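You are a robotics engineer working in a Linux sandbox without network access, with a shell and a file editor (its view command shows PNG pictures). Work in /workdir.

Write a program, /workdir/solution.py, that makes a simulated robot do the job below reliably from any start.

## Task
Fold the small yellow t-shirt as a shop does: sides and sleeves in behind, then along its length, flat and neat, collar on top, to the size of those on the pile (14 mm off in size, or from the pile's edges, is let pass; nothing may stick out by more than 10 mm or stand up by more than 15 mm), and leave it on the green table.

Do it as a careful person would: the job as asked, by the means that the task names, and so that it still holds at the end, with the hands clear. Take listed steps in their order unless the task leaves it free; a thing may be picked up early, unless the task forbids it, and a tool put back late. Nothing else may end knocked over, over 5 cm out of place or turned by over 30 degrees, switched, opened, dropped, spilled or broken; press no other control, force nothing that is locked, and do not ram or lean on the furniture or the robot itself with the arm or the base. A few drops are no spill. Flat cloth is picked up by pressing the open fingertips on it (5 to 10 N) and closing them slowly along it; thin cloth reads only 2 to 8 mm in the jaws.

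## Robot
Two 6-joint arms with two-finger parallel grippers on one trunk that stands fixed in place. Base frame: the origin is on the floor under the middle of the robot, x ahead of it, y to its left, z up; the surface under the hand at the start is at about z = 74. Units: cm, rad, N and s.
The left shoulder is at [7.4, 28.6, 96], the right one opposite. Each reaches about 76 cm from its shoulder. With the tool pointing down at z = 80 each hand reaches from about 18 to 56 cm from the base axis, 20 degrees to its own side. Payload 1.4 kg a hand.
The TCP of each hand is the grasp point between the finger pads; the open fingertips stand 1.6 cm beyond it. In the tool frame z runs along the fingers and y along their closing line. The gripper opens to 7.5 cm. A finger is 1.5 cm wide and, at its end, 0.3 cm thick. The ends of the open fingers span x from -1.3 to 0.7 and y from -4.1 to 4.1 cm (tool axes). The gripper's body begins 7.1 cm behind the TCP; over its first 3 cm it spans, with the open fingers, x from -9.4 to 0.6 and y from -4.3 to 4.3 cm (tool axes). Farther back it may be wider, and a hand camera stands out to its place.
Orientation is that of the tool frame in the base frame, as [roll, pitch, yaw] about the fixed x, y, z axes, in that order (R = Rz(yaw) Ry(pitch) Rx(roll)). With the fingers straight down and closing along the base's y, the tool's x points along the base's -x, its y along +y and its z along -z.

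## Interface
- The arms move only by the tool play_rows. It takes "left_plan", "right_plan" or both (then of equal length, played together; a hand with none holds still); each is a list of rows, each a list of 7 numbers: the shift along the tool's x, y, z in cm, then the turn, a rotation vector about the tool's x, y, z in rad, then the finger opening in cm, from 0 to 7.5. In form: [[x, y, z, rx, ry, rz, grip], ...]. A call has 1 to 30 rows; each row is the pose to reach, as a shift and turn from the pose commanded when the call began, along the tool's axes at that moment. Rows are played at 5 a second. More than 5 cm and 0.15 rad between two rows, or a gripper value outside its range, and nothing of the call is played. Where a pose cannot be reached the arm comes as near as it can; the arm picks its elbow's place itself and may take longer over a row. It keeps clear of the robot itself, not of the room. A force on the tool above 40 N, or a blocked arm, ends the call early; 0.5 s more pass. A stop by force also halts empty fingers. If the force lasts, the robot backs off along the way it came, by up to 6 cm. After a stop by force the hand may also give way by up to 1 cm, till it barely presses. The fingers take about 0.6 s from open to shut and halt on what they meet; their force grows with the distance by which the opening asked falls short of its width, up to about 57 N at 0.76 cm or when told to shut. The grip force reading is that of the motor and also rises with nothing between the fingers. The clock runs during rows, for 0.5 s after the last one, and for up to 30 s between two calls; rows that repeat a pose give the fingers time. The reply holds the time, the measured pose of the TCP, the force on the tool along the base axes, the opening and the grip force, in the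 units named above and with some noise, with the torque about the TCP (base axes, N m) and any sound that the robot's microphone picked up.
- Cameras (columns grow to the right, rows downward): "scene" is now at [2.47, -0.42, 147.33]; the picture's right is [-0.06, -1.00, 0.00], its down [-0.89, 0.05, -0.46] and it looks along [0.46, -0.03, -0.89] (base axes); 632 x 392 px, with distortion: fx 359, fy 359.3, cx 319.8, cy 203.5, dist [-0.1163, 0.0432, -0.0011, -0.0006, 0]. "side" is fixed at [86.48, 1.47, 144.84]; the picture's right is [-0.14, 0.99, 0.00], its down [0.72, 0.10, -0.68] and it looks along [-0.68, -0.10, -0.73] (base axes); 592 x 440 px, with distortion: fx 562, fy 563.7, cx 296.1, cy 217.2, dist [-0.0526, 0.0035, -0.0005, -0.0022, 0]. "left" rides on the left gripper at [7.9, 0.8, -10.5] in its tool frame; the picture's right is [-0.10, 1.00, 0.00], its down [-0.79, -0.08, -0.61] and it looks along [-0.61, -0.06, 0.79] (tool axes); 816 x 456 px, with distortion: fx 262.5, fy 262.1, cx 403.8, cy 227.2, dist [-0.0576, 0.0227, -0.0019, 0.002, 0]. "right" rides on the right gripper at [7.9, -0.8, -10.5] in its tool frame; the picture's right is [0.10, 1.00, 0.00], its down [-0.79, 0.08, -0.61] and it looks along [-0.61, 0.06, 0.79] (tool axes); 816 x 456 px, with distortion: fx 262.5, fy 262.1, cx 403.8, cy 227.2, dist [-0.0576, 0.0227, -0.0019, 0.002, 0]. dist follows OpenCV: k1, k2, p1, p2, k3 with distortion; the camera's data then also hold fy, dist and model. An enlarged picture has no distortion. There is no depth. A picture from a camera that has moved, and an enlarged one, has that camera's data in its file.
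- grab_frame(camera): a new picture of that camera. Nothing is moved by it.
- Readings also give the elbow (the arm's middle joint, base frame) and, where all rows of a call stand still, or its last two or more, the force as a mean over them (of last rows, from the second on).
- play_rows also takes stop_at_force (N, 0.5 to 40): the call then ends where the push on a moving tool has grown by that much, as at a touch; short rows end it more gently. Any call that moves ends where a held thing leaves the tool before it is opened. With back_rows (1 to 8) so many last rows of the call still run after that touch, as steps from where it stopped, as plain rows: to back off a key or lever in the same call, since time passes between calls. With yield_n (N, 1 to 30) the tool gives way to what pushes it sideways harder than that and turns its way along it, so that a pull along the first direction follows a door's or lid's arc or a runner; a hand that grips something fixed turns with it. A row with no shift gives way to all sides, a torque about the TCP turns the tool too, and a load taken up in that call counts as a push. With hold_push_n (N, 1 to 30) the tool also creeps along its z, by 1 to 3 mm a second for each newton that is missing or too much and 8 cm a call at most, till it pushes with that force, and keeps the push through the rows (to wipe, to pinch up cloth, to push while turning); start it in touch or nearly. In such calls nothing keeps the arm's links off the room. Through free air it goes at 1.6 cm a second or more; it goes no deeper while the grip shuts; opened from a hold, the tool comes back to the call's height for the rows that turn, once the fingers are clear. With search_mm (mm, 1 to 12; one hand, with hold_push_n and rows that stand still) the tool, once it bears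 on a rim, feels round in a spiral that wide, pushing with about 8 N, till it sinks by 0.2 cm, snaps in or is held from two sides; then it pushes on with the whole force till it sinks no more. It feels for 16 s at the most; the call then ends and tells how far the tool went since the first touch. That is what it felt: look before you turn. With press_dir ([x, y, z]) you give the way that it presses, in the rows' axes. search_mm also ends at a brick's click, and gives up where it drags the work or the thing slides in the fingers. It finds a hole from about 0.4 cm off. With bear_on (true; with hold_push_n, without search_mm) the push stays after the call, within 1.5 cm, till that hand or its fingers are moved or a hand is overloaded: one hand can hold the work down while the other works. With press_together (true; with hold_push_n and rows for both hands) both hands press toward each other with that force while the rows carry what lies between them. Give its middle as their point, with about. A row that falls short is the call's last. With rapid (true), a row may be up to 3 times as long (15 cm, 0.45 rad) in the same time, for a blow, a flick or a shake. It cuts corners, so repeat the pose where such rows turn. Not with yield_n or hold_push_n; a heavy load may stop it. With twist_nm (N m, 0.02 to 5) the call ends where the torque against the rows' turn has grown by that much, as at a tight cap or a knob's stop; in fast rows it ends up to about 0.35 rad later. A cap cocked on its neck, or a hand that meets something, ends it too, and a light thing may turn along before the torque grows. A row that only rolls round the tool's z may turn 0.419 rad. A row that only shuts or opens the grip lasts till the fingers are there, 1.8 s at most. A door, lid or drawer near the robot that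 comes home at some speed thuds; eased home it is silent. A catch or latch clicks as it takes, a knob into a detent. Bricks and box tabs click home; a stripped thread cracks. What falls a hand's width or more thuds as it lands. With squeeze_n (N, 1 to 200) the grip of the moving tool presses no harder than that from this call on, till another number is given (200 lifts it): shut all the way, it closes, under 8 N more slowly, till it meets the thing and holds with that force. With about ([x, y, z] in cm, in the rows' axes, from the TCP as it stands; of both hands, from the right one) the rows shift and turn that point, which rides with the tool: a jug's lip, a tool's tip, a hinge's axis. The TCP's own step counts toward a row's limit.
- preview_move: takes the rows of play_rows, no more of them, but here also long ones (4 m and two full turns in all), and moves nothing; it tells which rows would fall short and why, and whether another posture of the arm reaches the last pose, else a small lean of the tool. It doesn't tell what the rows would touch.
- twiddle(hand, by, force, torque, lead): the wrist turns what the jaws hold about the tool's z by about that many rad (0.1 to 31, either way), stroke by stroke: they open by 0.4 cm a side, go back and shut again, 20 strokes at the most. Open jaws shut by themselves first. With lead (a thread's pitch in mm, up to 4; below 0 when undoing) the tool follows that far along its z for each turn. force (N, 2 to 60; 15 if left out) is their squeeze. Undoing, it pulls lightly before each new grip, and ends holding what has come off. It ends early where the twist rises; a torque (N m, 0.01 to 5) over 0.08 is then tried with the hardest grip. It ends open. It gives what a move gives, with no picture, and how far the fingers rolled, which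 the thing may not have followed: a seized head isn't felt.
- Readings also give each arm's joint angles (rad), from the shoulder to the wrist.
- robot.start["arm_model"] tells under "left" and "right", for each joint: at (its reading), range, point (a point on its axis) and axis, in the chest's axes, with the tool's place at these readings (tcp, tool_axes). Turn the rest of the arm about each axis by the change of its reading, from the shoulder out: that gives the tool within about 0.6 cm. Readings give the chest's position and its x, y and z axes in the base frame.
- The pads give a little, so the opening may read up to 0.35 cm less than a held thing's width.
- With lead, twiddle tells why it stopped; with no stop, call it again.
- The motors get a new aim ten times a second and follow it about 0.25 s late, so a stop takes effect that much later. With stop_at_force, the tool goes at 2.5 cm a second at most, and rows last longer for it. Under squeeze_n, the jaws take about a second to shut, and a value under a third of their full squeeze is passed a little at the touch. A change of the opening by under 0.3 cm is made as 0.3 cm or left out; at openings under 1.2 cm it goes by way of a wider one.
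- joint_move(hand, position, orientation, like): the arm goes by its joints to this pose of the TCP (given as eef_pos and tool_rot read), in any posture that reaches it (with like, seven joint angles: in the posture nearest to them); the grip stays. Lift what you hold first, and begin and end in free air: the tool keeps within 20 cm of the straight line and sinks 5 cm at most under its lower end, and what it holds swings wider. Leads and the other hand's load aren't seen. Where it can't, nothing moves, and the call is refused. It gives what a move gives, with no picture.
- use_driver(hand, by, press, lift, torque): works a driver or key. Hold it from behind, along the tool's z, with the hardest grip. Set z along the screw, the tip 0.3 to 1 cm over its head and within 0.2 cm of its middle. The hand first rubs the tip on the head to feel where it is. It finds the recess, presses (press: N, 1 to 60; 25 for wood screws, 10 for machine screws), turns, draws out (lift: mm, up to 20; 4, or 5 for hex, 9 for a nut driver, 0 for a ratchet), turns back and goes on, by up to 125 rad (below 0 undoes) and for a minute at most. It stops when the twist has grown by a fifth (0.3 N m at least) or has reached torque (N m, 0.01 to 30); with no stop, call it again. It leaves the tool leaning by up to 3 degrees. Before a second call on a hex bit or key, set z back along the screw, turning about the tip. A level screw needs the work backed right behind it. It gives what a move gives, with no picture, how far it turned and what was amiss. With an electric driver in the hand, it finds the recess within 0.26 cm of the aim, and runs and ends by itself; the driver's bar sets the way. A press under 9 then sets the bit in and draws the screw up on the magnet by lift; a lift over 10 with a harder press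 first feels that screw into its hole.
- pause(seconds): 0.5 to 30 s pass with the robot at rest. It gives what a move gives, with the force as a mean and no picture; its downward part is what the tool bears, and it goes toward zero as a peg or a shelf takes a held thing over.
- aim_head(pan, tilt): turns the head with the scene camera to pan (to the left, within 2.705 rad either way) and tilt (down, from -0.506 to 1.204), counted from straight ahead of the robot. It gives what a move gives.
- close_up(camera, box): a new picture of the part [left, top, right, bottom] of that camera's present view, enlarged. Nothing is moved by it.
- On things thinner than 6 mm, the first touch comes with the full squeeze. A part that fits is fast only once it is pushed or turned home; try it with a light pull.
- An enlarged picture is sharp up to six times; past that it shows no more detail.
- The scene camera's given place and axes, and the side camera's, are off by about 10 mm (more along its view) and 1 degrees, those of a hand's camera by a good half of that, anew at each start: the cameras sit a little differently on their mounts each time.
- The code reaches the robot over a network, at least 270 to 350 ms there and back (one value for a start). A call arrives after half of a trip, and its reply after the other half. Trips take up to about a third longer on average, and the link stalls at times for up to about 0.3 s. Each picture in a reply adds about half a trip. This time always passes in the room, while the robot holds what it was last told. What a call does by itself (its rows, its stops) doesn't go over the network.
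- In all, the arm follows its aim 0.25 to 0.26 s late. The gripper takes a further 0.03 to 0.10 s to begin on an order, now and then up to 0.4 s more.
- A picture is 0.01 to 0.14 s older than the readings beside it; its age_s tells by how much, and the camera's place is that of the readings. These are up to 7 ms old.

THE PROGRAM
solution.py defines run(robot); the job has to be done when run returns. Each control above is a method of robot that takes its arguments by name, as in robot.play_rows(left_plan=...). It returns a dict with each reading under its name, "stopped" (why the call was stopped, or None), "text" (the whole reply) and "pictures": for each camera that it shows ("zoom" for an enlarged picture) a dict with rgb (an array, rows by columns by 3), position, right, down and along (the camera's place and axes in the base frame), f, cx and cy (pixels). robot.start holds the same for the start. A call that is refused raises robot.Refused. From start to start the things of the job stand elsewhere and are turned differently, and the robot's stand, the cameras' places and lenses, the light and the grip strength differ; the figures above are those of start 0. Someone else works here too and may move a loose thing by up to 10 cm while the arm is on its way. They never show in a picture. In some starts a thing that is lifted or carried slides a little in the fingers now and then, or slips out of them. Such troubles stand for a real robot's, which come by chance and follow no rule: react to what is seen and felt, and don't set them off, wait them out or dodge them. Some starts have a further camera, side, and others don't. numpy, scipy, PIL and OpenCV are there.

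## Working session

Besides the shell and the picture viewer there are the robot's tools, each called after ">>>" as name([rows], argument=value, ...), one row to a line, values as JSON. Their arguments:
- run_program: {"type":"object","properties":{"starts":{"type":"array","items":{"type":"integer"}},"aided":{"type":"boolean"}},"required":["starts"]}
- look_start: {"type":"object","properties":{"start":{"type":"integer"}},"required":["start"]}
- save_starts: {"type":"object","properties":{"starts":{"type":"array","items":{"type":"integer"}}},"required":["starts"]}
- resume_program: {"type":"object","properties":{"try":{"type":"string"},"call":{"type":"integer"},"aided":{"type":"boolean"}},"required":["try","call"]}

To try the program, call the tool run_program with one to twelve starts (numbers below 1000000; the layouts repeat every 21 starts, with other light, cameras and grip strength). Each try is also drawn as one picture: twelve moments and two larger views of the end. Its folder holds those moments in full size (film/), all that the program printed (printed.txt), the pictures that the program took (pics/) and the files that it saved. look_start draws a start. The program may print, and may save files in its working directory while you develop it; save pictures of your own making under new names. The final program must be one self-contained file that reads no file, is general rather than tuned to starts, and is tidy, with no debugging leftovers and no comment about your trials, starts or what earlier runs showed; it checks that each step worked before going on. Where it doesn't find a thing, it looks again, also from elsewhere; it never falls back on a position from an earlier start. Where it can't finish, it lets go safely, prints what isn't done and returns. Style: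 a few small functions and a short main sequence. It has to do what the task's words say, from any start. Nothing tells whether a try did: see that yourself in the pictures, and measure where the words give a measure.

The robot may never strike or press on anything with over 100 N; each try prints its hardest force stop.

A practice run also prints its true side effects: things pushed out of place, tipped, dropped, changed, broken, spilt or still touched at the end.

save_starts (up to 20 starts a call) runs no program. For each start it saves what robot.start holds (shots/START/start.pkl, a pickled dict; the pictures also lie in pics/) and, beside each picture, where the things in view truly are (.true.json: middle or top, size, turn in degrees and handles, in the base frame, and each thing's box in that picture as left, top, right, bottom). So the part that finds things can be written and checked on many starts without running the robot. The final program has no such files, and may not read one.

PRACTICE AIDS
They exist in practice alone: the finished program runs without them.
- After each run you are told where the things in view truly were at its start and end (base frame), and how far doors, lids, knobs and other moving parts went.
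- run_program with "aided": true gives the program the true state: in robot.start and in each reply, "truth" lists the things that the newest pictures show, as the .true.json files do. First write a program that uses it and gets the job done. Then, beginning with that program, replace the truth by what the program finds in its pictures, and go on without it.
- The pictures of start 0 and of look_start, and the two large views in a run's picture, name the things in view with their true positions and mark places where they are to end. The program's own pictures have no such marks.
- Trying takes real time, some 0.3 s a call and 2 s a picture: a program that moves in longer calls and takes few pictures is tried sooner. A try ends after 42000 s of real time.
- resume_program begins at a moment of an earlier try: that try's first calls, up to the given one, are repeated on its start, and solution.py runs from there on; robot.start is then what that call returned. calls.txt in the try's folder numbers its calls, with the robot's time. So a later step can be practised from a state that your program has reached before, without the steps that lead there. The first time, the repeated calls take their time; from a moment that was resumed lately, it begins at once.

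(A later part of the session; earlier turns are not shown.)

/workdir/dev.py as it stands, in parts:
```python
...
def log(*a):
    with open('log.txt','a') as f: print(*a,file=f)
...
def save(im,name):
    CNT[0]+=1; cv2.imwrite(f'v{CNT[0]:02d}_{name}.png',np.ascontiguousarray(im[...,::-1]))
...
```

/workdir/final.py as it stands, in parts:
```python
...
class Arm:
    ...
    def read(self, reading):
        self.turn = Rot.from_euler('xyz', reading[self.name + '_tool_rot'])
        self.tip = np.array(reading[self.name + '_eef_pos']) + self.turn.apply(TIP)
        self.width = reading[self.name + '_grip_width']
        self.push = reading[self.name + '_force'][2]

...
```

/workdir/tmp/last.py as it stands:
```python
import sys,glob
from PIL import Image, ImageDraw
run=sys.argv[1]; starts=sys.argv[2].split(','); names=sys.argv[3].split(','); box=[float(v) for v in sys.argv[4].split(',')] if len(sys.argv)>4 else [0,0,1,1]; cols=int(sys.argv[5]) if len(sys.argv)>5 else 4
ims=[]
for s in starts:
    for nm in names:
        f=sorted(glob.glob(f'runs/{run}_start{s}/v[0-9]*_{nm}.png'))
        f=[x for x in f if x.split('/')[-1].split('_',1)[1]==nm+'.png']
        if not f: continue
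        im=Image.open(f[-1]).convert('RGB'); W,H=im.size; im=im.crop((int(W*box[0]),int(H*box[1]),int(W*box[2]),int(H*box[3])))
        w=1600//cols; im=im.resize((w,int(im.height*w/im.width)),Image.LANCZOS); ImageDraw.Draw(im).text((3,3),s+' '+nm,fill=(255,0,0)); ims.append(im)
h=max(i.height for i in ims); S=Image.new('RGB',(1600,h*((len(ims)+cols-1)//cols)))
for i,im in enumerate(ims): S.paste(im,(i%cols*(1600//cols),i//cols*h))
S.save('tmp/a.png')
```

View /workdir/tmp/a.png

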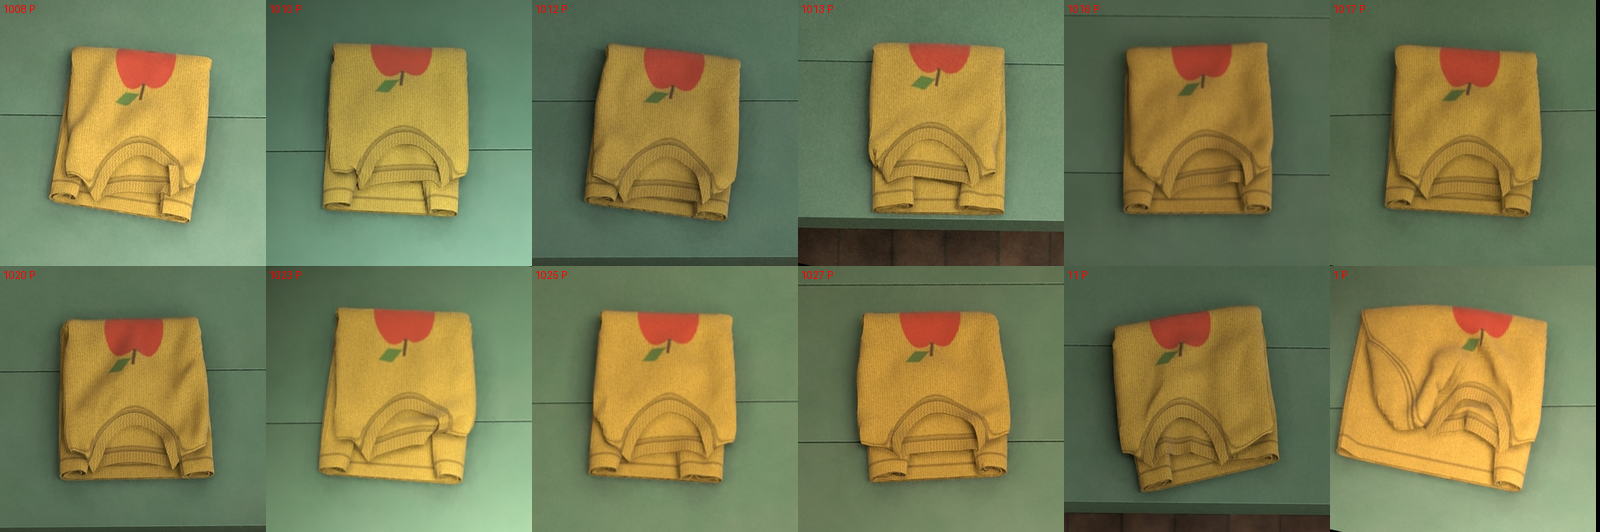

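```bash
cd /workdir; cat > tmp/lat.py <<'E'
import sys,re,glob,ast,numpy as np
np.set_printoptions(precision=2,suppress=True,linewidth=200)
vec=lambda s:np.array([float(v) for v in s.split()])
R=[]
for r in sys.argv[1].split(','):
  for d in sorted(glob.glob(f'runs/{r}_start*'),key=lambda d:int(d.split('start')[1])):
    L=open(d+'/log.txt').read()
    m=re.findall(r'truth E (\{.*\})',L)
    if not m or 'INJECT' in L: continue
    t=ast.literal_eval(m[-1]); c=np.array(t['corners']); o=c[np.argsort(c[:,0])[:2]]; o=o[np.argsort(o[:,1])]; n=np.array(t['neck'])
    v=o[1,:2]-o[0,:2]; v/=np.linalg.norm(v); u=np.array([v[1],-v[0]]); h=(o[0,:2]+o[1,:2])/2
    ns=(n[:2]-h)@v; na=(n[:2]-h)@u
    pr=re.findall(r'AT S0 .*\n\s+prof \[(.*?)\]\n\s+prof \[(.*?)\]',L)[-1]; Rr,Ll=vec(pr[0]),vec(pr[1]); i=0 if min(Rr[0],Ll[0])>0 else 2
    exp=(Rr[i]-Ll[i])/2
    s1=vec(re.findall(r'AT S\d+ \[(.*?)\]',L)[-1])
    co=re.findall(r'CORNERS \[(.*?)\] \[(.*?)\] PICK \[(.*?)\] \[(.*?)\]',L)[-1]; cl,cr,pl,prr=map(vec,co)
    he=re.findall(r'HEM \[(.*?)\] short \S+ \[(.*?)\] \[(.*?)\]',L)[-1]; hf,hl,hr=map(vec,he)
    l13=re.findall(r'LAND 1.3 (None|\[.*?\])',L)[-1]; l0=re.findall(r'LAND 0 (None|\[.*?\]) \[(.*?)\] \[(.*?)\]',L)[-1]
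    if l13=='None' or l0[0]=='None': print(d,'none'); continue
    a13=vec(l13[1:-1]); a0=vec(l0[0][1:-1])
    P=re.findall(r'SIZE P len (\S+) hem \S+ wid (\S+)',L)[-1]
    e=re.findall(r"SIZE E .*'left': np.float64\((.*?)\), 'right': np.float64\((.*?)\)",L)
    De=float(e[-1][0])-float(e[-1][1]) if e else np.nan
    sh=0.3 if r=='021' else 0
    row=[ns-sh-exp,s1[2],hf[2],(hl[1]+hr[1])/2,(cl[1]+cr[1])/2,cl[0]-cr[0],pl[0]-prr[0],(pl[1]+prr[1])/2,a13[0]-a13[1],a0[0]-a0[1],De,a13.mean(),a0.mean(),float(P[0]),na,exp]
    R.append(row); print(d[5:].replace('start','').ljust(9),' '.join(f'{x:6.2f}' for x in row))
R=np.array(R); names='off s1h hemh hands cmid cda pda pmid D13 D0 De L13 L0 LP na exp'.split()
print(' '*9,' '.join(n.rjust(6) for n in names)); print('mean     ',' '.join(f'{x:6.2f}' for x in np.nanmean(R,0))); print('sd       ',' '.join(f'{x:6.2f}' for x in np.nanstd(R,0)))
R=R[~np.isnan(R).any(1)]
print('r off    ',' '.join(f'{x:6.2f}' for x in np.corrcoef(R.T)[0])); print('r LP     ',' '.join(f'{x:6.2f}' for x in np.corrcoef(R.T)[13]))
print('LP-L13',(R[:,13]-R[:,11]).mean(),(R[:,13]-R[:,11]).std(),'LP-L0',(R[:,13]-R[:,12]).mean(),(R[:,13]-R[:,12]).std())
np.save('tmp/lat.npy',R)
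E
python3 tmp/lat.py 020,021,022; grep -B12 -A8 UPSET runs/022_start1012/log.txt | cut -c1-130
```

```text
020_0      -1.15   0.02  -0.06   0.10  -0.10   0.13  -0.06  -0.06  -0.41  -0.32  -0.56  17.87  17.25  17.50   2.81   0.00
020_2      -0.04  -0.04   0.09   0.84  -0.04   0.53  -0.05   0.01   0.24  -0.05  -0.03  17.56  16.88  17.00   2.09  -0.20
020_3      -0.97  -0.00  -0.02   0.43   0.25  -0.44   0.24  -0.08  -0.10  -0.74  -0.41  17.35  16.78  17.10   1.55   0.00
020_4      -0.67   0.01   0.04   0.18  -0.06   0.25   0.06   0.06   0.72  -0.44   0.06  16.82  16.45  16.40   0.95   0.45
020_8      -0.59   0.03  -0.02   1.08  -0.17   0.41   0.36  -0.21  -0.89  -0.70  -0.05  17.73  17.21  17.40   2.63  -0.05
020_9       0.90  -0.08   0.05   1.10   0.33  -0.10   0.15   0.12   0.53   0.11  -0.16  17.77  17.25  17.50   2.70  -0.85
020_12      0.34   0.07   0.05   0.54  -0.23   0.28   0.21   0.01   0.40   0.02  -0.12  17.52  17.00  17.00   2.34  -0.70
020_14     -1.15   0.09   0.04   0.01  -0.65   1.23   0.14   0.13  -0.38  -0.39  -0.20  17.69  17.48  17.40   3.01  -0.15
020_17      0.27   0.01   0.02   0.31  -0.13   0.15   0.56  -0.19   0.29   0.07   0.13  17.89  17.23  17.50   2.81   0.10
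020_19      0.07   0.03   0.07   0.43  -0.38   0.57  -0.15  -0.06  -0.81  -0.44  -0.25  17.66  17.24  17.20   2.67   0.05
021_3       0.23  -0.28   0.06   0.39   0.15  -0.19  -0.62  -0.04  -0.04   0.01   0.25  17.54  16.84  17.30   2.07   0.00
021_6      -0.43  -0.17   0.01   0.99   0.27  -0.12  -0.49   0.10  -0.46   0.21   0.26  17.50  16.93  17.20   2.10   0.00
021_10      0.61  -0.10   0.01   0.04   0.15   0.29  -0.73   0.39   0.92   0.41   0.76  17.22  16.80  16.90   1.87   0.05
021_13      1.29  -0.14  -0.02   0.08   0.23  -0.40   0.07  -0.02   0.21  -0.05   0.14  17.41  16.94  17.00   1.86   0.25
021_14      0.86  -0.04   0.05   0.12  -0.38   0.63  -1.28   0.42   0.72   1.08   0.78  17.88  17.26  17.40   2.86   0.00
021_16     -0.20   0.00  -0.06   1.19   0.31  -0.30   0.72  -0.08  -1.06  -0.54   0.02  17.96  17.18  17.60   2.51  -0.10
021_18      0.63  -0.26   0.08   0.15  -0.39   0.58  -0.33   0.18  -1.39  -0.28  -0.34  17.30  16.76  17.10   3.48  -0.05
022_1008   -1.51  -0.03  -0.08   0.94   0.17  -0.65  -0.20   0.04  -1.76  -0.66  -0.90  17.51  16.91  17.40   2.40   0.00
022_1010   -0.91   0.03   0.02   0.38  -0.36   0.39   0.05  -0.04   0.51   0.06   0.09  18.06  17.56  17.60   3.22   0.05
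022_1012   -0.61  -0.11   0.02   0.83  -0.04  -0.02  -0.13   0.13   1.35   0.18   0.16  17.48  16.94  17.00   1.73   0.05
022_1013    0.96  -0.00   0.03   0.18   0.21  -0.07   0.32  -0.11   0.31  -0.04   0.18  18.09  17.57  17.80   3.51   0.00
022_1016   -1.19  -0.00   0.00   0.75  -0.26   0.10   0.00  -0.01  -0.44  -0.22  -0.53  18.00  17.46  17.90   2.99   0.05
022_1017   -0.84  -0.00  -0.01   0.48   0.14  -0.23   0.18  -0.07   0.32  -0.10   0.07  17.73  17.08  17.20   1.99   0.25
022_1020    0.49  -0.08   0.06  -0.27   0.21  -0.24  -0.12  -0.02  -0.56  -0.29  -0.32  17.36  16.73  16.80   1.83   0.25
022_1023   -1.59  -0.03   0.04   1.09  -0.35   0.51  -0.25  -0.04   0.53   0.66  -0.31  18.16  17.55  18.20   3.30   0.05
022_1025   -1.13  -0.00   0.04   1.11  -0.30   0.36   0.70  -0.12   0.09  -0.04  -0.03  17.87  17.44  17.50   2.82   0.05
022_1027   -0.19  -0.03   0.09   0.57  -0.35   0.52  -0.47   0.17   1.59   0.86   0.37  17.58  16.94  17.60   3.14  -0.05
             off    s1h   hemh  hands   cmid    cda    pda   pmid    D13     D0     De    L13     L0     LP     na    exp
mean       -0.24  -0.04   0.02   0.52  -0.07   0.15  -0.04   0.02   0.02  -0.06  -0.04  17.65  17.10  17.31   2.49  -0.02
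sd          0.81   0.09   0.04   0.41   0.27   0.41   0.43   0.15   0.78   0.44   0.36   0.30   0.29   0.36   0.63   0.25
r off       1.00  -0.41   0.38  -0.39   0.29  -0.07  -0.22   0.30   0.18   0.28   0.52  -0.20  -0.24  -0.30  -0.03  -0.22
r LP       -0.30   0.22  -0.15   0.41  -0.25   0.12   0.13  -0.26  -0.06   0.25  -0.17   0.90   0.84   1.00   0.80  -0.20
LP-L13 -0.3342592592592593 0.15916857883495786 LP-L0 0.21648148148148116 0.20023049132703247
   TRY 0 ['left', 'right']
   CORNERS [34.68  6.47] [34.85 -6.24] PICK [-2.04 -1.19] [-2.07  1.02]
[122s/1616] draw_out l tip [66.31  5.   79.68] F [-0.2, 0.0, -0.4] w 0.3
[122s/1616] draw_out r tip [66.27 -5.29 79.5 ] F [-1.3, -0.1, -0.1] w 0.15
   truth dra1 {'corners': [[35.1, 8.8, 74.2], [34.3, -6.0, 75.1], [67.6, -4.5, 80.6], [67.9, 3.1, 81.2]], 'top_z': 81.3, 'own_corn
   track [ 0.24  1.53 -0.06] 1.0
   HEM [35.37  1.53 -0.04] short -0.4 [-1.61 -0.6 ] [-1.17  0.13]
[125s/1709] lay_over l tip [62.33  5.44 80.32] F [-0.6, 0.7, -0.3] w 0.29
[125s/1709] lay_over r tip [61.99 -5.26 80.09] F [0.7, 0.6, -0.3] w 0.0
      ! ['stopped in row 4 (right hand): the held thing left the tool; the commanded pose is now the measured one']
[127s/1758] fold_length l tip [66.39  5.15 76.76] F [-0.8, 1.0, 0.6] w 0.29
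[127s/1758] fold_length r tip [66.42 -5.34 76.75] F [-1.4, 0.5, 0.8] w 0.0
UPSET the cloth slipped from the fingers
[129s/1790] let_go l tip [66.29  5.23 82.92] F [0.4, 0.6, -1.7] w 2.98
[129s/1790] let_go r tip [66.23 -5.53 82.73] F [0.2, -0.2, -0.6] w 3.0
[134s/1799] park l tip [30.44 23.86 95.89] F [1.4, -0.2, 0.6] w 2.98
[134s/1799] park r tip [ 18.17 -53.78  96.08] F [-0.9, 1.2, 0.0] w 3.0
LOOK 2 1.0 [35.27  1.05  0.05]
   truth S2 {'corners': [[67.8, 8.9, 74.8], [34.4, 8.4, 75.2], [34.8, -6.5, 75.1], [70.0, -2.5, 74.2]], 'top_z': 78.1, 'own_corner
   AT S2 [35.27  1.05  0.05] pile -50.9
   prof [7.6 7.6 7.6 7.5 7.4 7.3 7.3 7.3]
```

```bash
cd /workdir; cat > tmp/lat2.py <<'E'
import sys,re,glob,ast,numpy as np
np.set_printoptions(precision=2,suppress=True,linewidth=200)
vec=lambda s:np.array([float(v) for v in s.split()])
R=[]
for r in sys.argv[1].split(','):
  for d in sorted(glob.glob(f'runs/{r}_start*'),key=lambda d:int(d.split('start')[1])):
    L=open(d+'/log.txt').read()
    if 'truth E ' not in L or 'UPSET the cloth' in L: continue
    def T(n):
        m=re.search(r'truth '+n+r' (\{.*\})',L); 
        if not m: return None,None
        hands=[vec(re.findall(r'\] \w+ '+k+r' tip \[(.*?)\]',L[:m.start()])[-1]) for k in 'lr']
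        return ast.literal_eval(m.group(1)),(hands[0]+hands[1])/2
    # world error from S1
    t,_=T('S1'); f=vec(re.findall(r'AT S1 \[(.*?)\]',L)[-1]); u=np.array([np.cos(f[2]),np.sin(f[2])]); v=np.array([-u[1],u[0]])
    e=f[:2]+34.2*u-np.array(t['neck'][:2])
    row=[e[1]]
    for n in('dra1','lay1','lay3','held'):
        t,h=T(n); row.append(t['neck'][1]+e[1]-h[1] if t else np.nan)
    th,_=T('held'); te,_=T('E')
    row.append(te['neck'][1]-th['neck'][1] if th else np.nan)
    c=np.array(te['corners']); o=c[np.argsort(c[:,0])[:2]].mean(0); fe=vec(re.findall(r'AT E0 \[(.*?)\]',L)[-1])
    row.append(te['neck'][1]-o[1]); row.append(fe[1]-o[1])
    R.append(row); print(d[5:].replace('start','').ljust(9),' '.join(f'{x:6.2f}' for x in row))
R=np.array(R); print('           worlde n-h:dra  lay1   lay3   held  release  final  E0-hem'); print('mean     ',' '.join(f'{x:6.2f}' for x in np.nanmean(R,0))); print('sd       ',' '.join(f'{x:6.2f}' for x in np.nanstd(R,0)))
R=R[~np.isnan(R).any(1)]; print('r final  ',' '.join(f'{x:6.2f}' for x in np.corrcoef(R.T)[6]))
E
python3 tmp/lat2.py 020,021,022
```

```text
020_0       0.48   0.10  -0.11  -0.34  -0.04   0.00  -1.40  -0.28
020_2       1.24  -0.35   0.57   0.72   0.67   0.10  -0.10   0.42
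020_3       0.84  -0.21   0.22   0.07   0.21   0.00  -1.05  -0.07
020_4       0.06  -0.01   0.22   0.23   0.47  -0.50  -0.20  -0.63
020_8       1.33   0.27   0.76   0.76   1.13  -0.20  -0.75  -0.06
020_9       1.44  -0.39   0.87   0.45   0.74  -0.30  -0.10   1.40
020_12     -1.29   0.12  -0.27  -0.27  -0.30  -0.30  -0.25  -1.54
020_14      1.29   0.37   0.43   0.06   0.01  -0.20  -1.20  -0.46
020_17      3.09   0.08   0.93   0.91   0.78  -0.20   0.45   3.56
020_19      0.98   0.92   1.17   1.16   1.01  -0.10   0.35   0.02
021_3       0.68  -0.06   0.61   0.64   0.68   0.00   0.60   0.31
021_6      -0.46  -0.76  -1.05  -0.99  -0.75   0.00  -0.10  -0.45
021_10     -1.07   0.05   0.09   0.45   0.38   0.00   1.00  -0.87
021_13      0.76  -0.57   0.81   1.20   1.30   0.10   1.80   0.62
021_14      0.78   0.41   0.96   1.11   0.79  -0.10   1.30  -0.14
021_16     -1.56  -1.07  -0.45  -0.28  -0.22   0.00  -0.25  -1.58
021_18     -1.42   0.35   1.01   1.07   1.19  -0.30   1.00  -1.42
022_1008    1.17  -0.14  -0.48  -0.66   0.08  -0.30  -1.85   0.51
022_1010    2.34   0.40   0.67   0.67   0.63  -0.10  -0.95   0.29
022_1013   -1.65   0.33   0.54   0.64   0.75   0.00   1.30  -1.99
022_1016    1.68   0.23  -0.31  -0.44  -0.43   0.00  -1.10   0.78
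022_1017    0.27   0.09   0.48   0.57   0.86  -0.10  -0.70  -0.75
022_1020    0.60   0.28   0.55   0.36   0.74   0.10   0.80   0.17
022_1023    0.05  -0.15   0.05   0.11   0.01  -0.30  -1.75  -1.33
022_1025    3.28   0.09   0.79   0.54   0.76  -0.40  -1.25   1.47
022_1027    0.09   0.10   0.97   0.87   0.73   0.10  -0.05  -0.94
           worlde n-h:dra  lay1   lay3   held  release  final  E0-hem
mean        0.58   0.02   0.39   0.37   0.47  -0.12  -0.17  -0.11
sd          1.28   0.40   0.55   0.58   0.52   0.17   0.98   1.14
r final    -0.35   0.05   0.42   0.59   0.51   0.36   1.00  -0.06
```

```bash
cd /workdir; cat > tmp/lat2.py <<'E'
import sys,re,glob,ast,numpy as np
np.set_printoptions(precision=2,suppress=True,linewidth=200)
vec=lambda s:np.array([float(v) for v in s.split()])
R=[]
def hem(t):
    c=np.array(t['corners']); return c[np.argsort(c[:,0])[:2]].mean(0)
for r in sys.argv[1].split(','):
  for d in sorted(glob.glob(f'runs/{r}_start*'),key=lambda d:int(d.split('start')[1])):
    L=open(d+'/log.txt').read()
    if 'truth E ' not in L or 'UPSET the cloth' in L: continue
    def T(n):
        m=re.search(r'truth '+n+r' (\{.*\})',L); 
        if not m: return None,None
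        hands=[vec(re.findall(r'\] \w+ '+k+r' tip \[(.*?)\]',L[:m.start()])[-1]) for k in 'lr']
        return ast.literal_eval(m.group(1)),(hands[0]+hands[1])/2
    t,_=T('dra1'); f=vec(re.findall(r'HEM \[(.*?)\]',L)[0]); e=f[1]-hem(t)[1]; h0=hem(t)[1]
    th,h=T('held'); te,_=T('E'); t3,h3=T('lay3')
    S=re.findall(r'sight (\w+)  at \[(.*?)\] off \[(.*?)\] turn \[(.*?)\] q (\S+)',L[L.rfind('AT S'):])[:4]
    o=[vec(s[2])[1] for s in S]
    row=[e,hem(te)[1]-h0,h[1]-e-hem(te)[1],th['neck'][1]+e-h[1],te['neck'][1]-th['neck'][1],te['neck'][1]-hem(te)[1],(o[0]+o[1])/2-(o[2]+o[3])/2,o[0]-o[2],o[1]-o[3]]
    R.append(row); print(d[5:].replace('start','').ljust(9),' '.join(f'{x:6.2f}' for x in row))
R=np.array(R); print('           worlde hemmov hands-hem neck-hands rel final land-far  l    r'); print('mean     ',' '.join(f'{x:6.2f}' for x in np.nanmean(R,0))); print('sd       ',' '.join(f'{x:6.2f}' for x in np.nanstd(R,0)))
R=R[~np.isnan(R).any(1)]; print('r final  ',' '.join(f'{x:6.2f}' for x in np.corrcoef(R.T)[5]));print('r n-h    ',' '.join(f'{x:6.2f}' for x in np.corrcoef(R.T)[3]))
E
python3 tmp/lat2.py 020,021,022
```

```text
020_0      -0.16   0.45  -0.72  -0.68   0.00  -1.40   0.03  -0.36   0.42
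020_2      -0.03   0.10   0.41  -0.60   0.10  -0.10  -0.81  -1.04  -0.58
020_3       0.10   0.30  -0.52  -0.53   0.00  -1.05  -0.28  -0.50  -0.07
020_4      -0.20   0.15   0.10   0.20  -0.50  -0.20  -0.13  -0.16  -0.10
020_8       0.15   0.05  -0.50  -0.05  -0.20  -0.75  -0.10  -0.58   0.38
020_9       1.22   0.75  -0.32   0.52  -0.30  -0.10  -0.46  -0.73  -0.20
020_12     -1.20   0.05   0.26  -0.22  -0.30  -0.25   0.15   0.03   0.27
020_14     -0.18   0.25   0.46  -1.46  -0.20  -1.20   0.04  -0.12   0.20
020_17      3.00   0.00  -0.04   0.69  -0.20   0.45  -0.58  -0.82  -0.34
020_19      0.42   0.35   0.00   0.45  -0.10   0.35   0.17  -0.03   0.36
021_3      -0.05   0.10   0.64  -0.04   0.00   0.60  -0.87  -0.82  -0.92
021_6      -0.39  -0.40   0.59  -0.69   0.00  -0.10  -0.25  -0.54   0.03
021_10     -1.17  -0.05   0.71   0.29   0.00   1.00  -0.57  -0.48  -0.65
021_13      1.05  -0.20   0.10   1.59   0.10   1.80  -0.48  -0.57  -0.39
021_14     -0.15  -0.45   1.54  -0.14  -0.10   1.30  -0.38  -0.64  -0.12
021_16     -1.71   0.00   0.12  -0.37   0.00  -0.25  -0.14  -0.59   0.31
021_18     -1.92   0.45   0.61   0.69  -0.30   1.00   0.04  -0.67   0.76
022_1008    0.54   0.65  -1.00  -0.55  -0.30  -1.85   0.21  -0.23   0.65
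022_1010    0.92   0.20  -0.06  -0.79  -0.10  -0.95  -0.23  -0.31  -0.14
022_1013   -1.39  -0.35   0.29   1.01   0.00   1.30  -0.36  -0.45  -0.28
022_1016    0.89   0.40   0.12  -1.22   0.00  -1.10   0.52   0.34   0.70
022_1017   -0.97   0.10  -0.22  -0.38  -0.10  -0.70  -0.35  -0.42  -0.28
022_1020    0.58   0.05  -0.02   0.72   0.10   0.80  -0.33  -0.28  -0.37
022_1023   -1.13   0.50  -0.27  -1.17  -0.30  -1.75  -0.50  -0.84  -0.16
022_1025    2.11   0.40  -0.44  -0.41  -0.40  -1.25  -0.65  -0.78  -0.52
022_1027   -1.33  -0.20   0.54  -0.69   0.10  -0.05  -0.72  -1.32  -0.11
           worlde hemmov hands-hem neck-hands rel final land-far  l    r
mean       -0.04   0.14   0.09  -0.15  -0.12  -0.17  -0.27  -0.50  -0.04
sd          1.15   0.30   0.52   0.72   0.17   0.98   0.33   0.35   0.42
r final    -0.11  -0.62   0.66   0.80   0.36   1.00  -0.33  -0.20  -0.37
r n-h       0.13  -0.26   0.11   1.00   0.06   0.80  -0.22  -0.10  -0.26
```

```bash
cd /workdir; grep -l "left the tool" runs/*/log.txt; for f in $(grep -l "left the tool" runs/*/log.txt); do echo $f; grep -B4 -m1 "left the tool" $f | cut -c1-150; done; for r in 020 021 022; do grep -h -m2 "draw_out" runs/${r}_start*/log.txt | awk '{printf "%s ",$NF}'; echo; done;  for r in 021 022; do grep -h -B1 "TRY" runs/${r}_start*/log.txt | grep -c "TRY 0";  grep -h "TRY [12]" runs/${r}_start*/log.txt; done
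```

```text
runs/013_start13/log.txt
runs/016_start17/log.txt
runs/017_start10/log.txt
runs/018_start6/log.txt
runs/019_start0/log.txt
runs/019_start3/log.txt
runs/022_start1012/log.txt
runs/013_start13/log.txt
   sight right at [56.35 -4.78 78.75] off [ 0.73  0.55 -0.09] turn [ 1.8 -1.9 -0.5] q 1.00 n 207
[91s/1120] near r tip [56.58 -5.51 75.31] F [-3.9, -2.5, -0.4] w 3.9 ff 0.1 
[93s/1146] press r tip [57.   -5.47 74.16] F [2.3, 0.9, 6.2] w 3.9 ff 0.2 
[96s/1217] shut r tip [58.08 -7.51 74.18] F [1.0, 1.5, 4.0] w 0.0 ff 45.3 
[97s/1246] rise r tip [56.99 -8.63 76.93] F [0.6, 0.5, -0.1] w 0.0 ff 45.6 stopped in row 4 (right hand): the held thing left the tool; the commanded 
runs/016_start17/log.txt
   sight right v4press at [60.61 -9.02 74.11] off [-0.19  4.46 -1.17] turn [-2.9  1.2 -1.9] q 0.94 n 288
   MISS {'left': array([ 0.8 , -0.59, -0.  ]), 'right': array([ 0.79, -0.05, -0.  ])}
[184s/2832] shut l tip [60.01  3.7  73.81] F [2.2, 0.8, 4.2] w 0.0 ff 12.4 
[184s/2832] shut r tip [59.24 -8.77 73.58] F [2.1, -0.5, 3.4] w 0.12 ff 46.4 
[186s/2868] up l tip [60.29  3.82 77.12] F [0.2, 0.4, 0.1] w 0.0 ff 12.0 stopped in row 2 (right hand): the held thing left the tool; the commanded po
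runs/017_start10/log.txt
[96s/2349] press r tip [60.4  -5.39 74.54] F [1.2, 0.5, 4.6] w 4.0 ff 0.0 
   sight right Lpress at [60.59 -5.64 74.15] off [ 1.32 -1.38 -0.1 ] turn [ 1.9 -4.   2.7] q 0.89 n 256
   MISS {'right': array([-0.05,  0.26, -0.  ])}
[99s/2455] shut r tip [61.41 -7.66 74.5 ] F [0.0, 0.4, 3.3] w 0.03 ff 56.7 
[101s/2498] up r tip [61.55 -7.47 77.4 ] F [-0.8, -0.4, -0.3] w 0.0 ff 42.9 stopped in row 2 (right hand): the held thing left the tool; the commanded
runs/018_start6/log.txt
[246s/2313] fold_length l tip [54.65  6.67 81.09] F [0.4, -0.5, -0.1] w 0.19
[246s/2313] fold_length r tip [54.99 -6.19 81.04] F [3.1, 1.4, 0.1] w 0.15
[249s/2341] fold_length l tip [47.4   6.27 80.85] F [1.5, -0.5, 0.2] w 0.15
[249s/2341] fold_length r tip [47.76 -6.2  80.63] F [1.6, 0.5, -0.2] w 0.0
      ! ['stopped in row 4 (right hand): the held thing left the tool; the commanded pose is now the measured one']
runs/019_start0/log.txt
[158s/1664] pinch l tip [59.98  6.28 74.15] F [3.6, 0.5, 3.4] w 0.1
[158s/1664] pinch r tip [60.4  -4.92 74.13] F [2.7, -1.8, 5.4] w 0.17
[160s/1721] pinch l tip [60.24  6.36 76.98] F [-0.1, -0.5, 0.2] w 0.0
[160s/1721] pinch r tip [60.5  -5.   76.78] F [-1.6, -0.4, 0.0] w 0.17
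      ! ['stopped in row 3 (left hand): the held thing left the tool; the commanded pose is now the measured one']
runs/019_start3/log.txt
   sight right TOUCH at [55.48 -3.   74.1 ] off [ 1.81 -2.07 -0.65] turn [4.3 1.  0.8] q 0.98 n 426
   MISS [-0.24 -0.06 -0.  ]
[110s/1092] pinch r tip [56.24 -4.7  73.96] F [0.4, 0.4, 5.2] w 0.04
[111s/1119] pinch r tip [56.41 -4.46 76.93] F [0.0, 0.0, 0.2] w 0.0
      ! ['stopped in row 2 (right hand): the held thing left the tool; the commanded pose is now the measured one']
runs/022_start1012/log.txt
   track [ 0.24  1.53 -0.06] 1.0
   HEM [35.37  1.53 -0.04] short -0.4 [-1.61 -0.6 ] [-1.17  0.13]
[125s/1709] lay_over l tip [62.33  5.44 80.32] F [-0.6, 0.7, -0.3] w 0.29
[125s/1709] lay_over r tip [61.99 -5.26 80.09] F [0.7, 0.6, -0.3] w 0.0
      ! ['stopped in row 4 (right hand): the held thing left the tool; the commanded pose is now the measured one']
0.17 0.21 0.11 0.32 0.37 0.22 0.24 0.24 0.29 0.18 0.25 0.25 0.18 0.22 0.23 0.2 0.27 0.34 0.23 0.18 
0.16 0.19 0.15 0.18 0.25 0.37 0.14 0.21 0.2 0.27 0.25 0.31 0.23 0.25 0.26 0.18 0.25 0.19 0.26 0.2 
0.22 0.16 0.28 0.14 0.27 0.22 0.3 0.15 0.2 0.18 0.16 0.18 0.15 0.18 0.23 0.17 0.16 0.24 0.09 0.3 0.22 0.24 0.18 0.15 
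36
   TRY 1 ['left']
   TRY 2 ['left']
39
   TRY 1 ['left', 'right']
```

```bash
cd /workdir; for s in 1 11; do sed -n '/INJECT/,/AT S1/p' runs/022_start$s/log.txt | grep -E "AT |LOOK|CUFF|PICK|HELD|prof|UPSET|TRY|track" | cut -c1-110; done; python3 - <<'E'
from PIL import Image, ImageDraw
import glob
ims=[]
for s,ns in (('11',('F2','H0','H1','S0','S1')),('1',('H2','S0','S1','dra1','lay1'))):
  for n in ns:
    f=glob.glob(f'runs/022_start{s}/v*_{n}.png')
    if f:
        im=Image.open(f[0]).convert('RGB').resize((320,320)); ImageDraw.Draw(im).text((3,3),s+' '+n,fill=(255,0,0)); ims.append(im)
S=Image.new('RGB',(1600,320*((len(ims)+4)//5)))
for i,im in enumerate(ims): S.paste(im,(i%5*320,i//5*320))
S.save('tmp/a.png')
E
```

```text
UPSET the cloth slipped from the fingers
LOOK 1 0.74 [ 30.25 -31.75   0.33]
   track [-0.1   0.24 -0.02] 0.84
   AT H2 [ 30.15 -31.51   0.31] pile -53.3
   prof [7.9 7.8 7.6 7.5 7.3 7.3 7.1 6.9]
   CUFF 23.4 11.44
   TRY 0 ['right']
   PICK 23.09 11.1
   track [0.1  0.46 0.  ] 0.92
   track [0.12 0.02 0.02] 0.96
   prof [7.1 7.2 7.1 7.  7.1 6.9 7.6 8.2]
   HELD 0.13 2.28 z 5.3 line 7.06
LOOK 2 0.76 [ 30.29 -31.54   0.34]
   AT S0 [ 30.29 -31.54   0.34] pile -53.3
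   prof [7.4 7.6 7.6 7.5 7.5 7.5 7.5 7.4]
   prof [7.6 7.8 8.1 8.2 8.1 8.7 9.2 9.5]
LOOK 2 0.53 [27.82  2.43 -0.15]
   AT S1 [27.82  2.43 -0.15] pile -53.3
UPSET the cloth slipped from the fingers
LOOK 0 0.82 [ 36.09 -18.    -0.02]
   AT F2 [ 36.09 -18.    -0.02] pile -43.8
   CUFF 23.79 12.27
   TRY 0 ['right']
   PICK 23.65 12.53
   track [ 0.66 -1.08  0.04] 1.0
   track [ 0.07 -0.07  0.  ] 0.99
   prof [7.8 8.1 8.2 8.3 8.4 8.4 8.7 0. ]
   HELD 0.13 2.67 z 4.5 line 7.82
   track [ 0.03 -0.    0.  ] 0.98
   prof [7.3 7.6 7.8 8.  8.2 8.4 8.7 0. ]
   HELD 0.43 2.61 z 4.4 line 7.32
LOOK 1 0.91 [ 36.78 -19.21   0.02]
   track [0.03 0.02 0.01] 0.99
   AT H0 [ 36.81 -19.19   0.02] pile -43.8
   prof [7.3 7.6 7.9 8.1 8.3 8.3 8.6 9. ]
LOOK 1 0.73 [ 36.16 -31.49   0.3 ]
   track [0.02 0.03 0.  ] 0.9
   AT H1 [ 36.18 -31.46   0.3 ] pile -43.8
   prof [7.4 7.8 8.2 8.4 8.7 8.7 8.9 9.3]
   CUFF 25.55 19.48
   TRY 0 ['right']
   PICK 25.4 19.49
   track [-0.03  0.3   0.  ] 0.96
   track [-0.01  0.05 -0.  ] 0.99
   prof [9.3 9.1 8.6 8.4 8.2 7.8 7.6 7.1]
   HELD 0.34 2.61 z 5.4 line 9.34
   track [ 0.04 -0.03  0.  ] 0.99
   prof [7.8 7.8 7.7 7.6 7.6 7.5 7.3 7. ]
   HELD 1.4 2.15 z 5.3 line 7.84
   track [-0.01 -0.01  0.  ] 0.99
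   prof [7.3 7.3 7.4 7.5 7.5 7.4 7.3 7. ]
   HELD 1.76 1.98 z 5.1 line 7.3
LOOK 2 0.72 [ 36.44 -31.14   0.3 ]
   AT S0 [ 36.44 -31.14   0.3 ] pile -43.8
   prof [7.4 7.8 8.  8.2 8.6 8.7 8.9 9.2]
   prof [7.4 7.5 7.5 7.6 7.7 7.6 7.5 7.1]
LOOK 2 0.83 [26.4   3.29 -0.16]
   AT S1 [26.4   3.29 -0.16] pile -43.8
```

View /workdir/tmp/a.png

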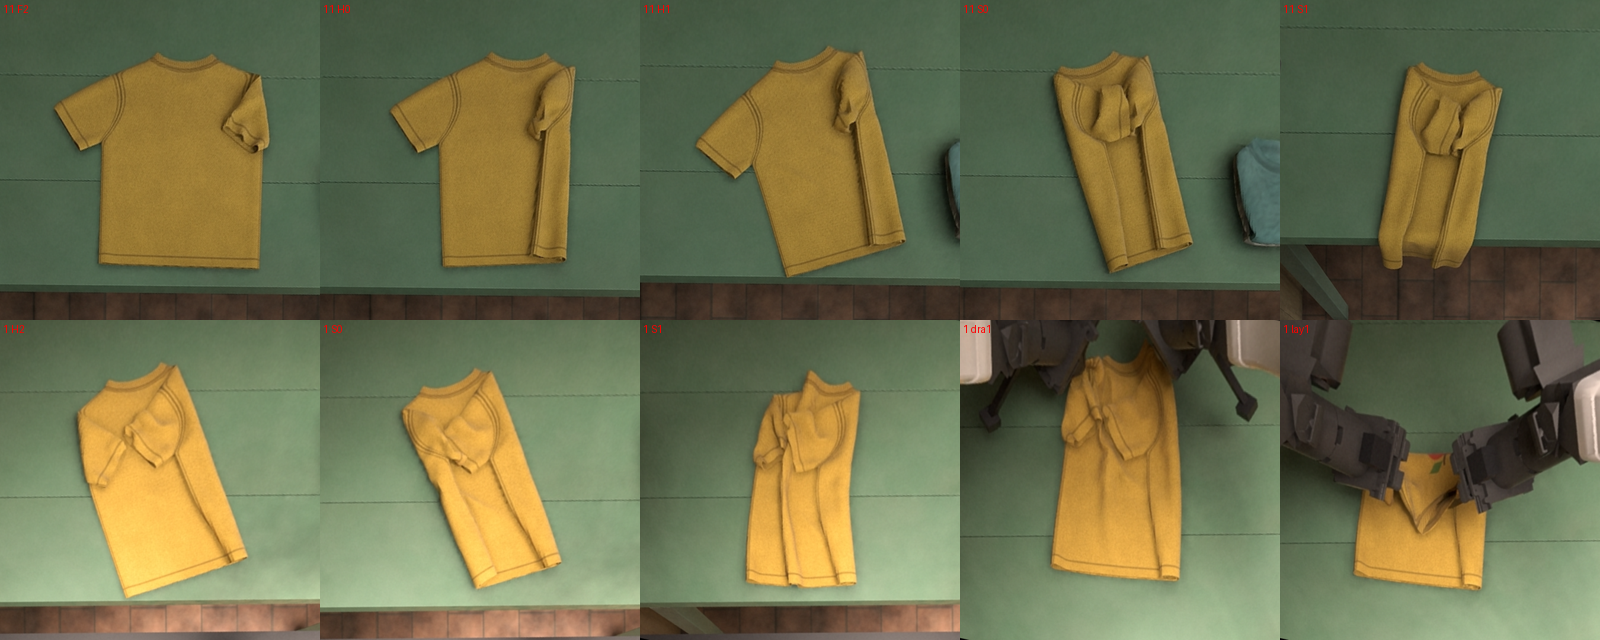

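```bash
cd /workdir; cat > tmp/prof.py <<'E'
import re,glob,sys,numpy as np
np.set_printoptions(precision=1,suppress=True,linewidth=200)
vec=lambda s:np.array([float(v) for v in s.split()])
R={-1:[],1:[]}
for r in sys.argv[1].split(','):
  for d in sorted(glob.glob(f'runs/{r}_start*'),key=lambda d:int(d.split('start')[1])):
    L=open(d+'/log.txt').read()
    for m in re.finditer(r'FOLD (-?1) \[(.*?)\]\n(.*?)LOOK.*?AT \w+ .*?\n\s+prof \[(.*?)\]\n(?:\s+prof \[(.*?)\])?',L,re.S):
        sd=int(m.group(1)); b=m.group(3); H=re.findall(r'prof \[(.*?)\]\n\s+HELD (\S+) (\S+) z (\S+) line (\S+)',b)
        if not H or (sd==1 and not m.group(5)): continue
        p=vec(H[-1][0]); f=vec(m.group(4 if sd<0 else 5))
        print(d[5:].replace('start','').ljust(9),str(sd).rjust(2),p,H[-1][1],H[-1][2],'->',f)
        R[sd].append(np.r_[p,float(H[-1][2]),f])
for sd in R:
    Q=np.array(R[sd]); Q=Q[(Q[:,:6]>0).all(1)]
    x=Q[:,4:6].mean(1); y=Q[:,9+4:9+8].mean(1); print(sd,len(Q),'held',x.mean().round(2),x.std().round(2),'final',y.mean().round(2),y.std().round(2),'r',np.corrcoef(x,y)[0,1].round(2),np.polyfit(x,y,1))
E
python3 tmp/prof.py 022
```

```text
022_1     -1 [7.6 7.5 7.5 7.5 7.5 7.4 7.3 7.1] 1.25 2.26 -> [7.5 7.4 7.4 7.3 7.3 7.2 7.1 6.8]
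022_1      1 [7.1 7.2 7.1 7.  7.1 6.9 7.6 8.2] 0.13 2.28 -> [7.6 7.8 8.1 8.2 8.1 8.7 9.2 9.5]
022_11     1 [7.3 7.3 7.4 7.5 7.5 7.4 7.3 7. ] 1.76 1.98 -> [7.4 7.5 7.5 7.6 7.7 7.6 7.5 7.1]
022_1008  -1 [7.5 7.5 7.5 7.4 7.4 7.3 7.3 7. ] 1.84 2.1 -> [7.3 7.2 7.2 7.2 7.2 6.9 6.9 6.7]
022_1008   1 [7.5 7.5 7.6 7.7 7.7 7.7 7.8 7.8] 1.25 2.45 -> [7.5 7.5 7.5 7.5 7.5 7.5 7.5 7.5]
022_1010  -1 [7.4 7.4 7.5 7.4 7.4 7.4 7.3 7.2] 0.76 2.56 -> [7.3 7.2 7.2 7.2 7.1 7.  6.9 6.9]
022_1010   1 [7.5 7.5 7.5 7.5 7.4 7.5 7.5 7.3] 1.02 2.14 -> [7.3 7.4 7.4 7.3 7.3 7.3 7.3 7.2]
022_1012  -1 [7.6 7.5 7.4 7.4 7.4 7.3 7.2 7. ] 1.46 2.17 -> [7.6 7.6 7.5 7.4 7.4 7.2 7.1 6.9]
022_1012   1 [7.5 7.6 7.6 7.5 7.5 7.5 7.5 7.3] 1.38 2.23 -> [7.5 7.5 7.5 7.4 7.4 7.4 7.3 7.1]
022_1013  -1 [7.4 7.3 7.3 7.4 7.3 7.2 7.1 6.8] 0.58 2.6 -> [7.3 7.3 7.3 7.3 7.2 6.9 6.8 6.6]
022_1013   1 [7.4 7.4 7.4 7.4 7.4 7.3 7.3 7. ] 1.34 2.29 -> [7.4 7.4 7.3 7.3 7.3 7.3 7.2 6.9]
022_1016  -1 [7.6 7.6 7.5 7.5 7.5 7.4 7.3 7.2] 1.18 2.32 -> [7.5 7.4 7.3 7.3 7.2 7.1 7.  6.8]
022_1016   1 [7.6 7.5 7.6 7.7 7.6 7.7 7.6 7.6] 1.35 2.26 -> [7.5 7.5 7.5 7.4 7.4 7.4 7.3 7.2]
022_1017  -1 [7.6 7.5 7.5 7.5 7.4 7.4 7.4 7.2] 1.31 2.19 -> [7.5 7.5 7.4 7.4 7.3 7.2 7.2 7.1]
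022_1017   1 [7.7 7.7 7.7 7.6 7.6 7.6 7.6 7.4] 1.38 2.29 -> [7.5 7.6 7.6 7.5 7.5 7.5 7.5 7.5]
022_1020  -1 [7.6 7.5 7.5 7.5 7.4 7.3 7.2 7. ] 1.33 2.13 -> [7.6 7.5 7.4 7.4 7.3 7.1 7.1 7. ]
022_1020   1 [7.6 7.6 7.6 7.5 7.5 7.5 7.4 7.3] 1.56 1.96 -> [7.5 7.5 7.6 7.5 7.5 7.5 7.5 7.4]
022_1023  -1 [7.5 7.5 7.5 7.4 7.3 7.1 7.1 7. ] 1.33 1.94 -> [7.2 7.2 7.3 7.3 7.2 7.1 7.1 7.1]
022_1023   1 [7.6 7.6 7.6 7.4 7.4 7.4 7.3 7.2] 1.22 2.26 -> [7.4 7.4 7.4 7.3 7.4 7.4 7.3 7.3]
022_1025  -1 [7.6 7.5 7.2 6.8 7.  7.  7.3 7.4] 0.77 2.5 -> [7.4 7.3 7.1 6.7 6.9 6.9 7.3 7.5]
022_1025   1 [7.4 7.4 7.4 7.4 7.4 7.3 7.2 7.1] 1.37 2.29 -> [7.4 7.4 7.4 7.4 7.4 7.4 7.3 7.3]
022_1027  -1 [7.4 7.3 7.3 7.3 7.3 7.1 7.1 7. ] 0.58 2.45 -> [7.3 7.3 7.3 7.2 7.2 7.1 7.1 7. ]
022_1027   1 [7.5 7.4 7.3 7.3 7.3 7.4 7.5 7.6] 1.76 2.03 -> [7.5 7.4 7.3 7.3 7.3 7.4 7.5 7.5]
-1 11 held 7.31 0.13 final 7.07 0.1 r -0.16 [-0.1  7.9]
1 12 held 7.44 0.17 final 7.5 0.43 r -0.68 [-1.7 19.8]
```

```bash
cd /workdir; grep -h PATTED runs/022_start1023/log.txt | tr '\n' ' '; python3 tmp/last.py 022 1023,1008,1012,1020 E_side,P_side 0.1,0.1,0.9,0.9 4; ls runs/022_start1023/v*
```

```text
   PATTED 15.4 4.0    PATTED 14.6 3.9    PATTED 12 3.9    PATTED 8.5 3.9    PATTED 4 3.7 runs/022_start1023/v01_F0.png
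runs/022_start1023/v02_F1.png
runs/022_start1023/v03_H0.png
runs/022_start1023/v04_H0_side.png
runs/022_start1023/v05_H1.png
runs/022_start1023/v06_S0.png
runs/022_start1023/v07_S0_side.png
runs/022_start1023/v08_S1.png
runs/022_start1023/v09_dra1.png
runs/022_start1023/v10_lay1.png
runs/022_start1023/v11_lay2.png
runs/022_start1023/v12_lay3.png
runs/022_start1023/v13_lay4.png
runs/022_start1023/v14_held.png
runs/022_start1023/v15_E0.png
runs/022_start1023/v16_E.png
runs/022_start1023/v17_E_side.png
runs/022_start1023/v18_E1.png
runs/022_start1023/v19_P.png
runs/022_start1023/v20_P_side.png
```

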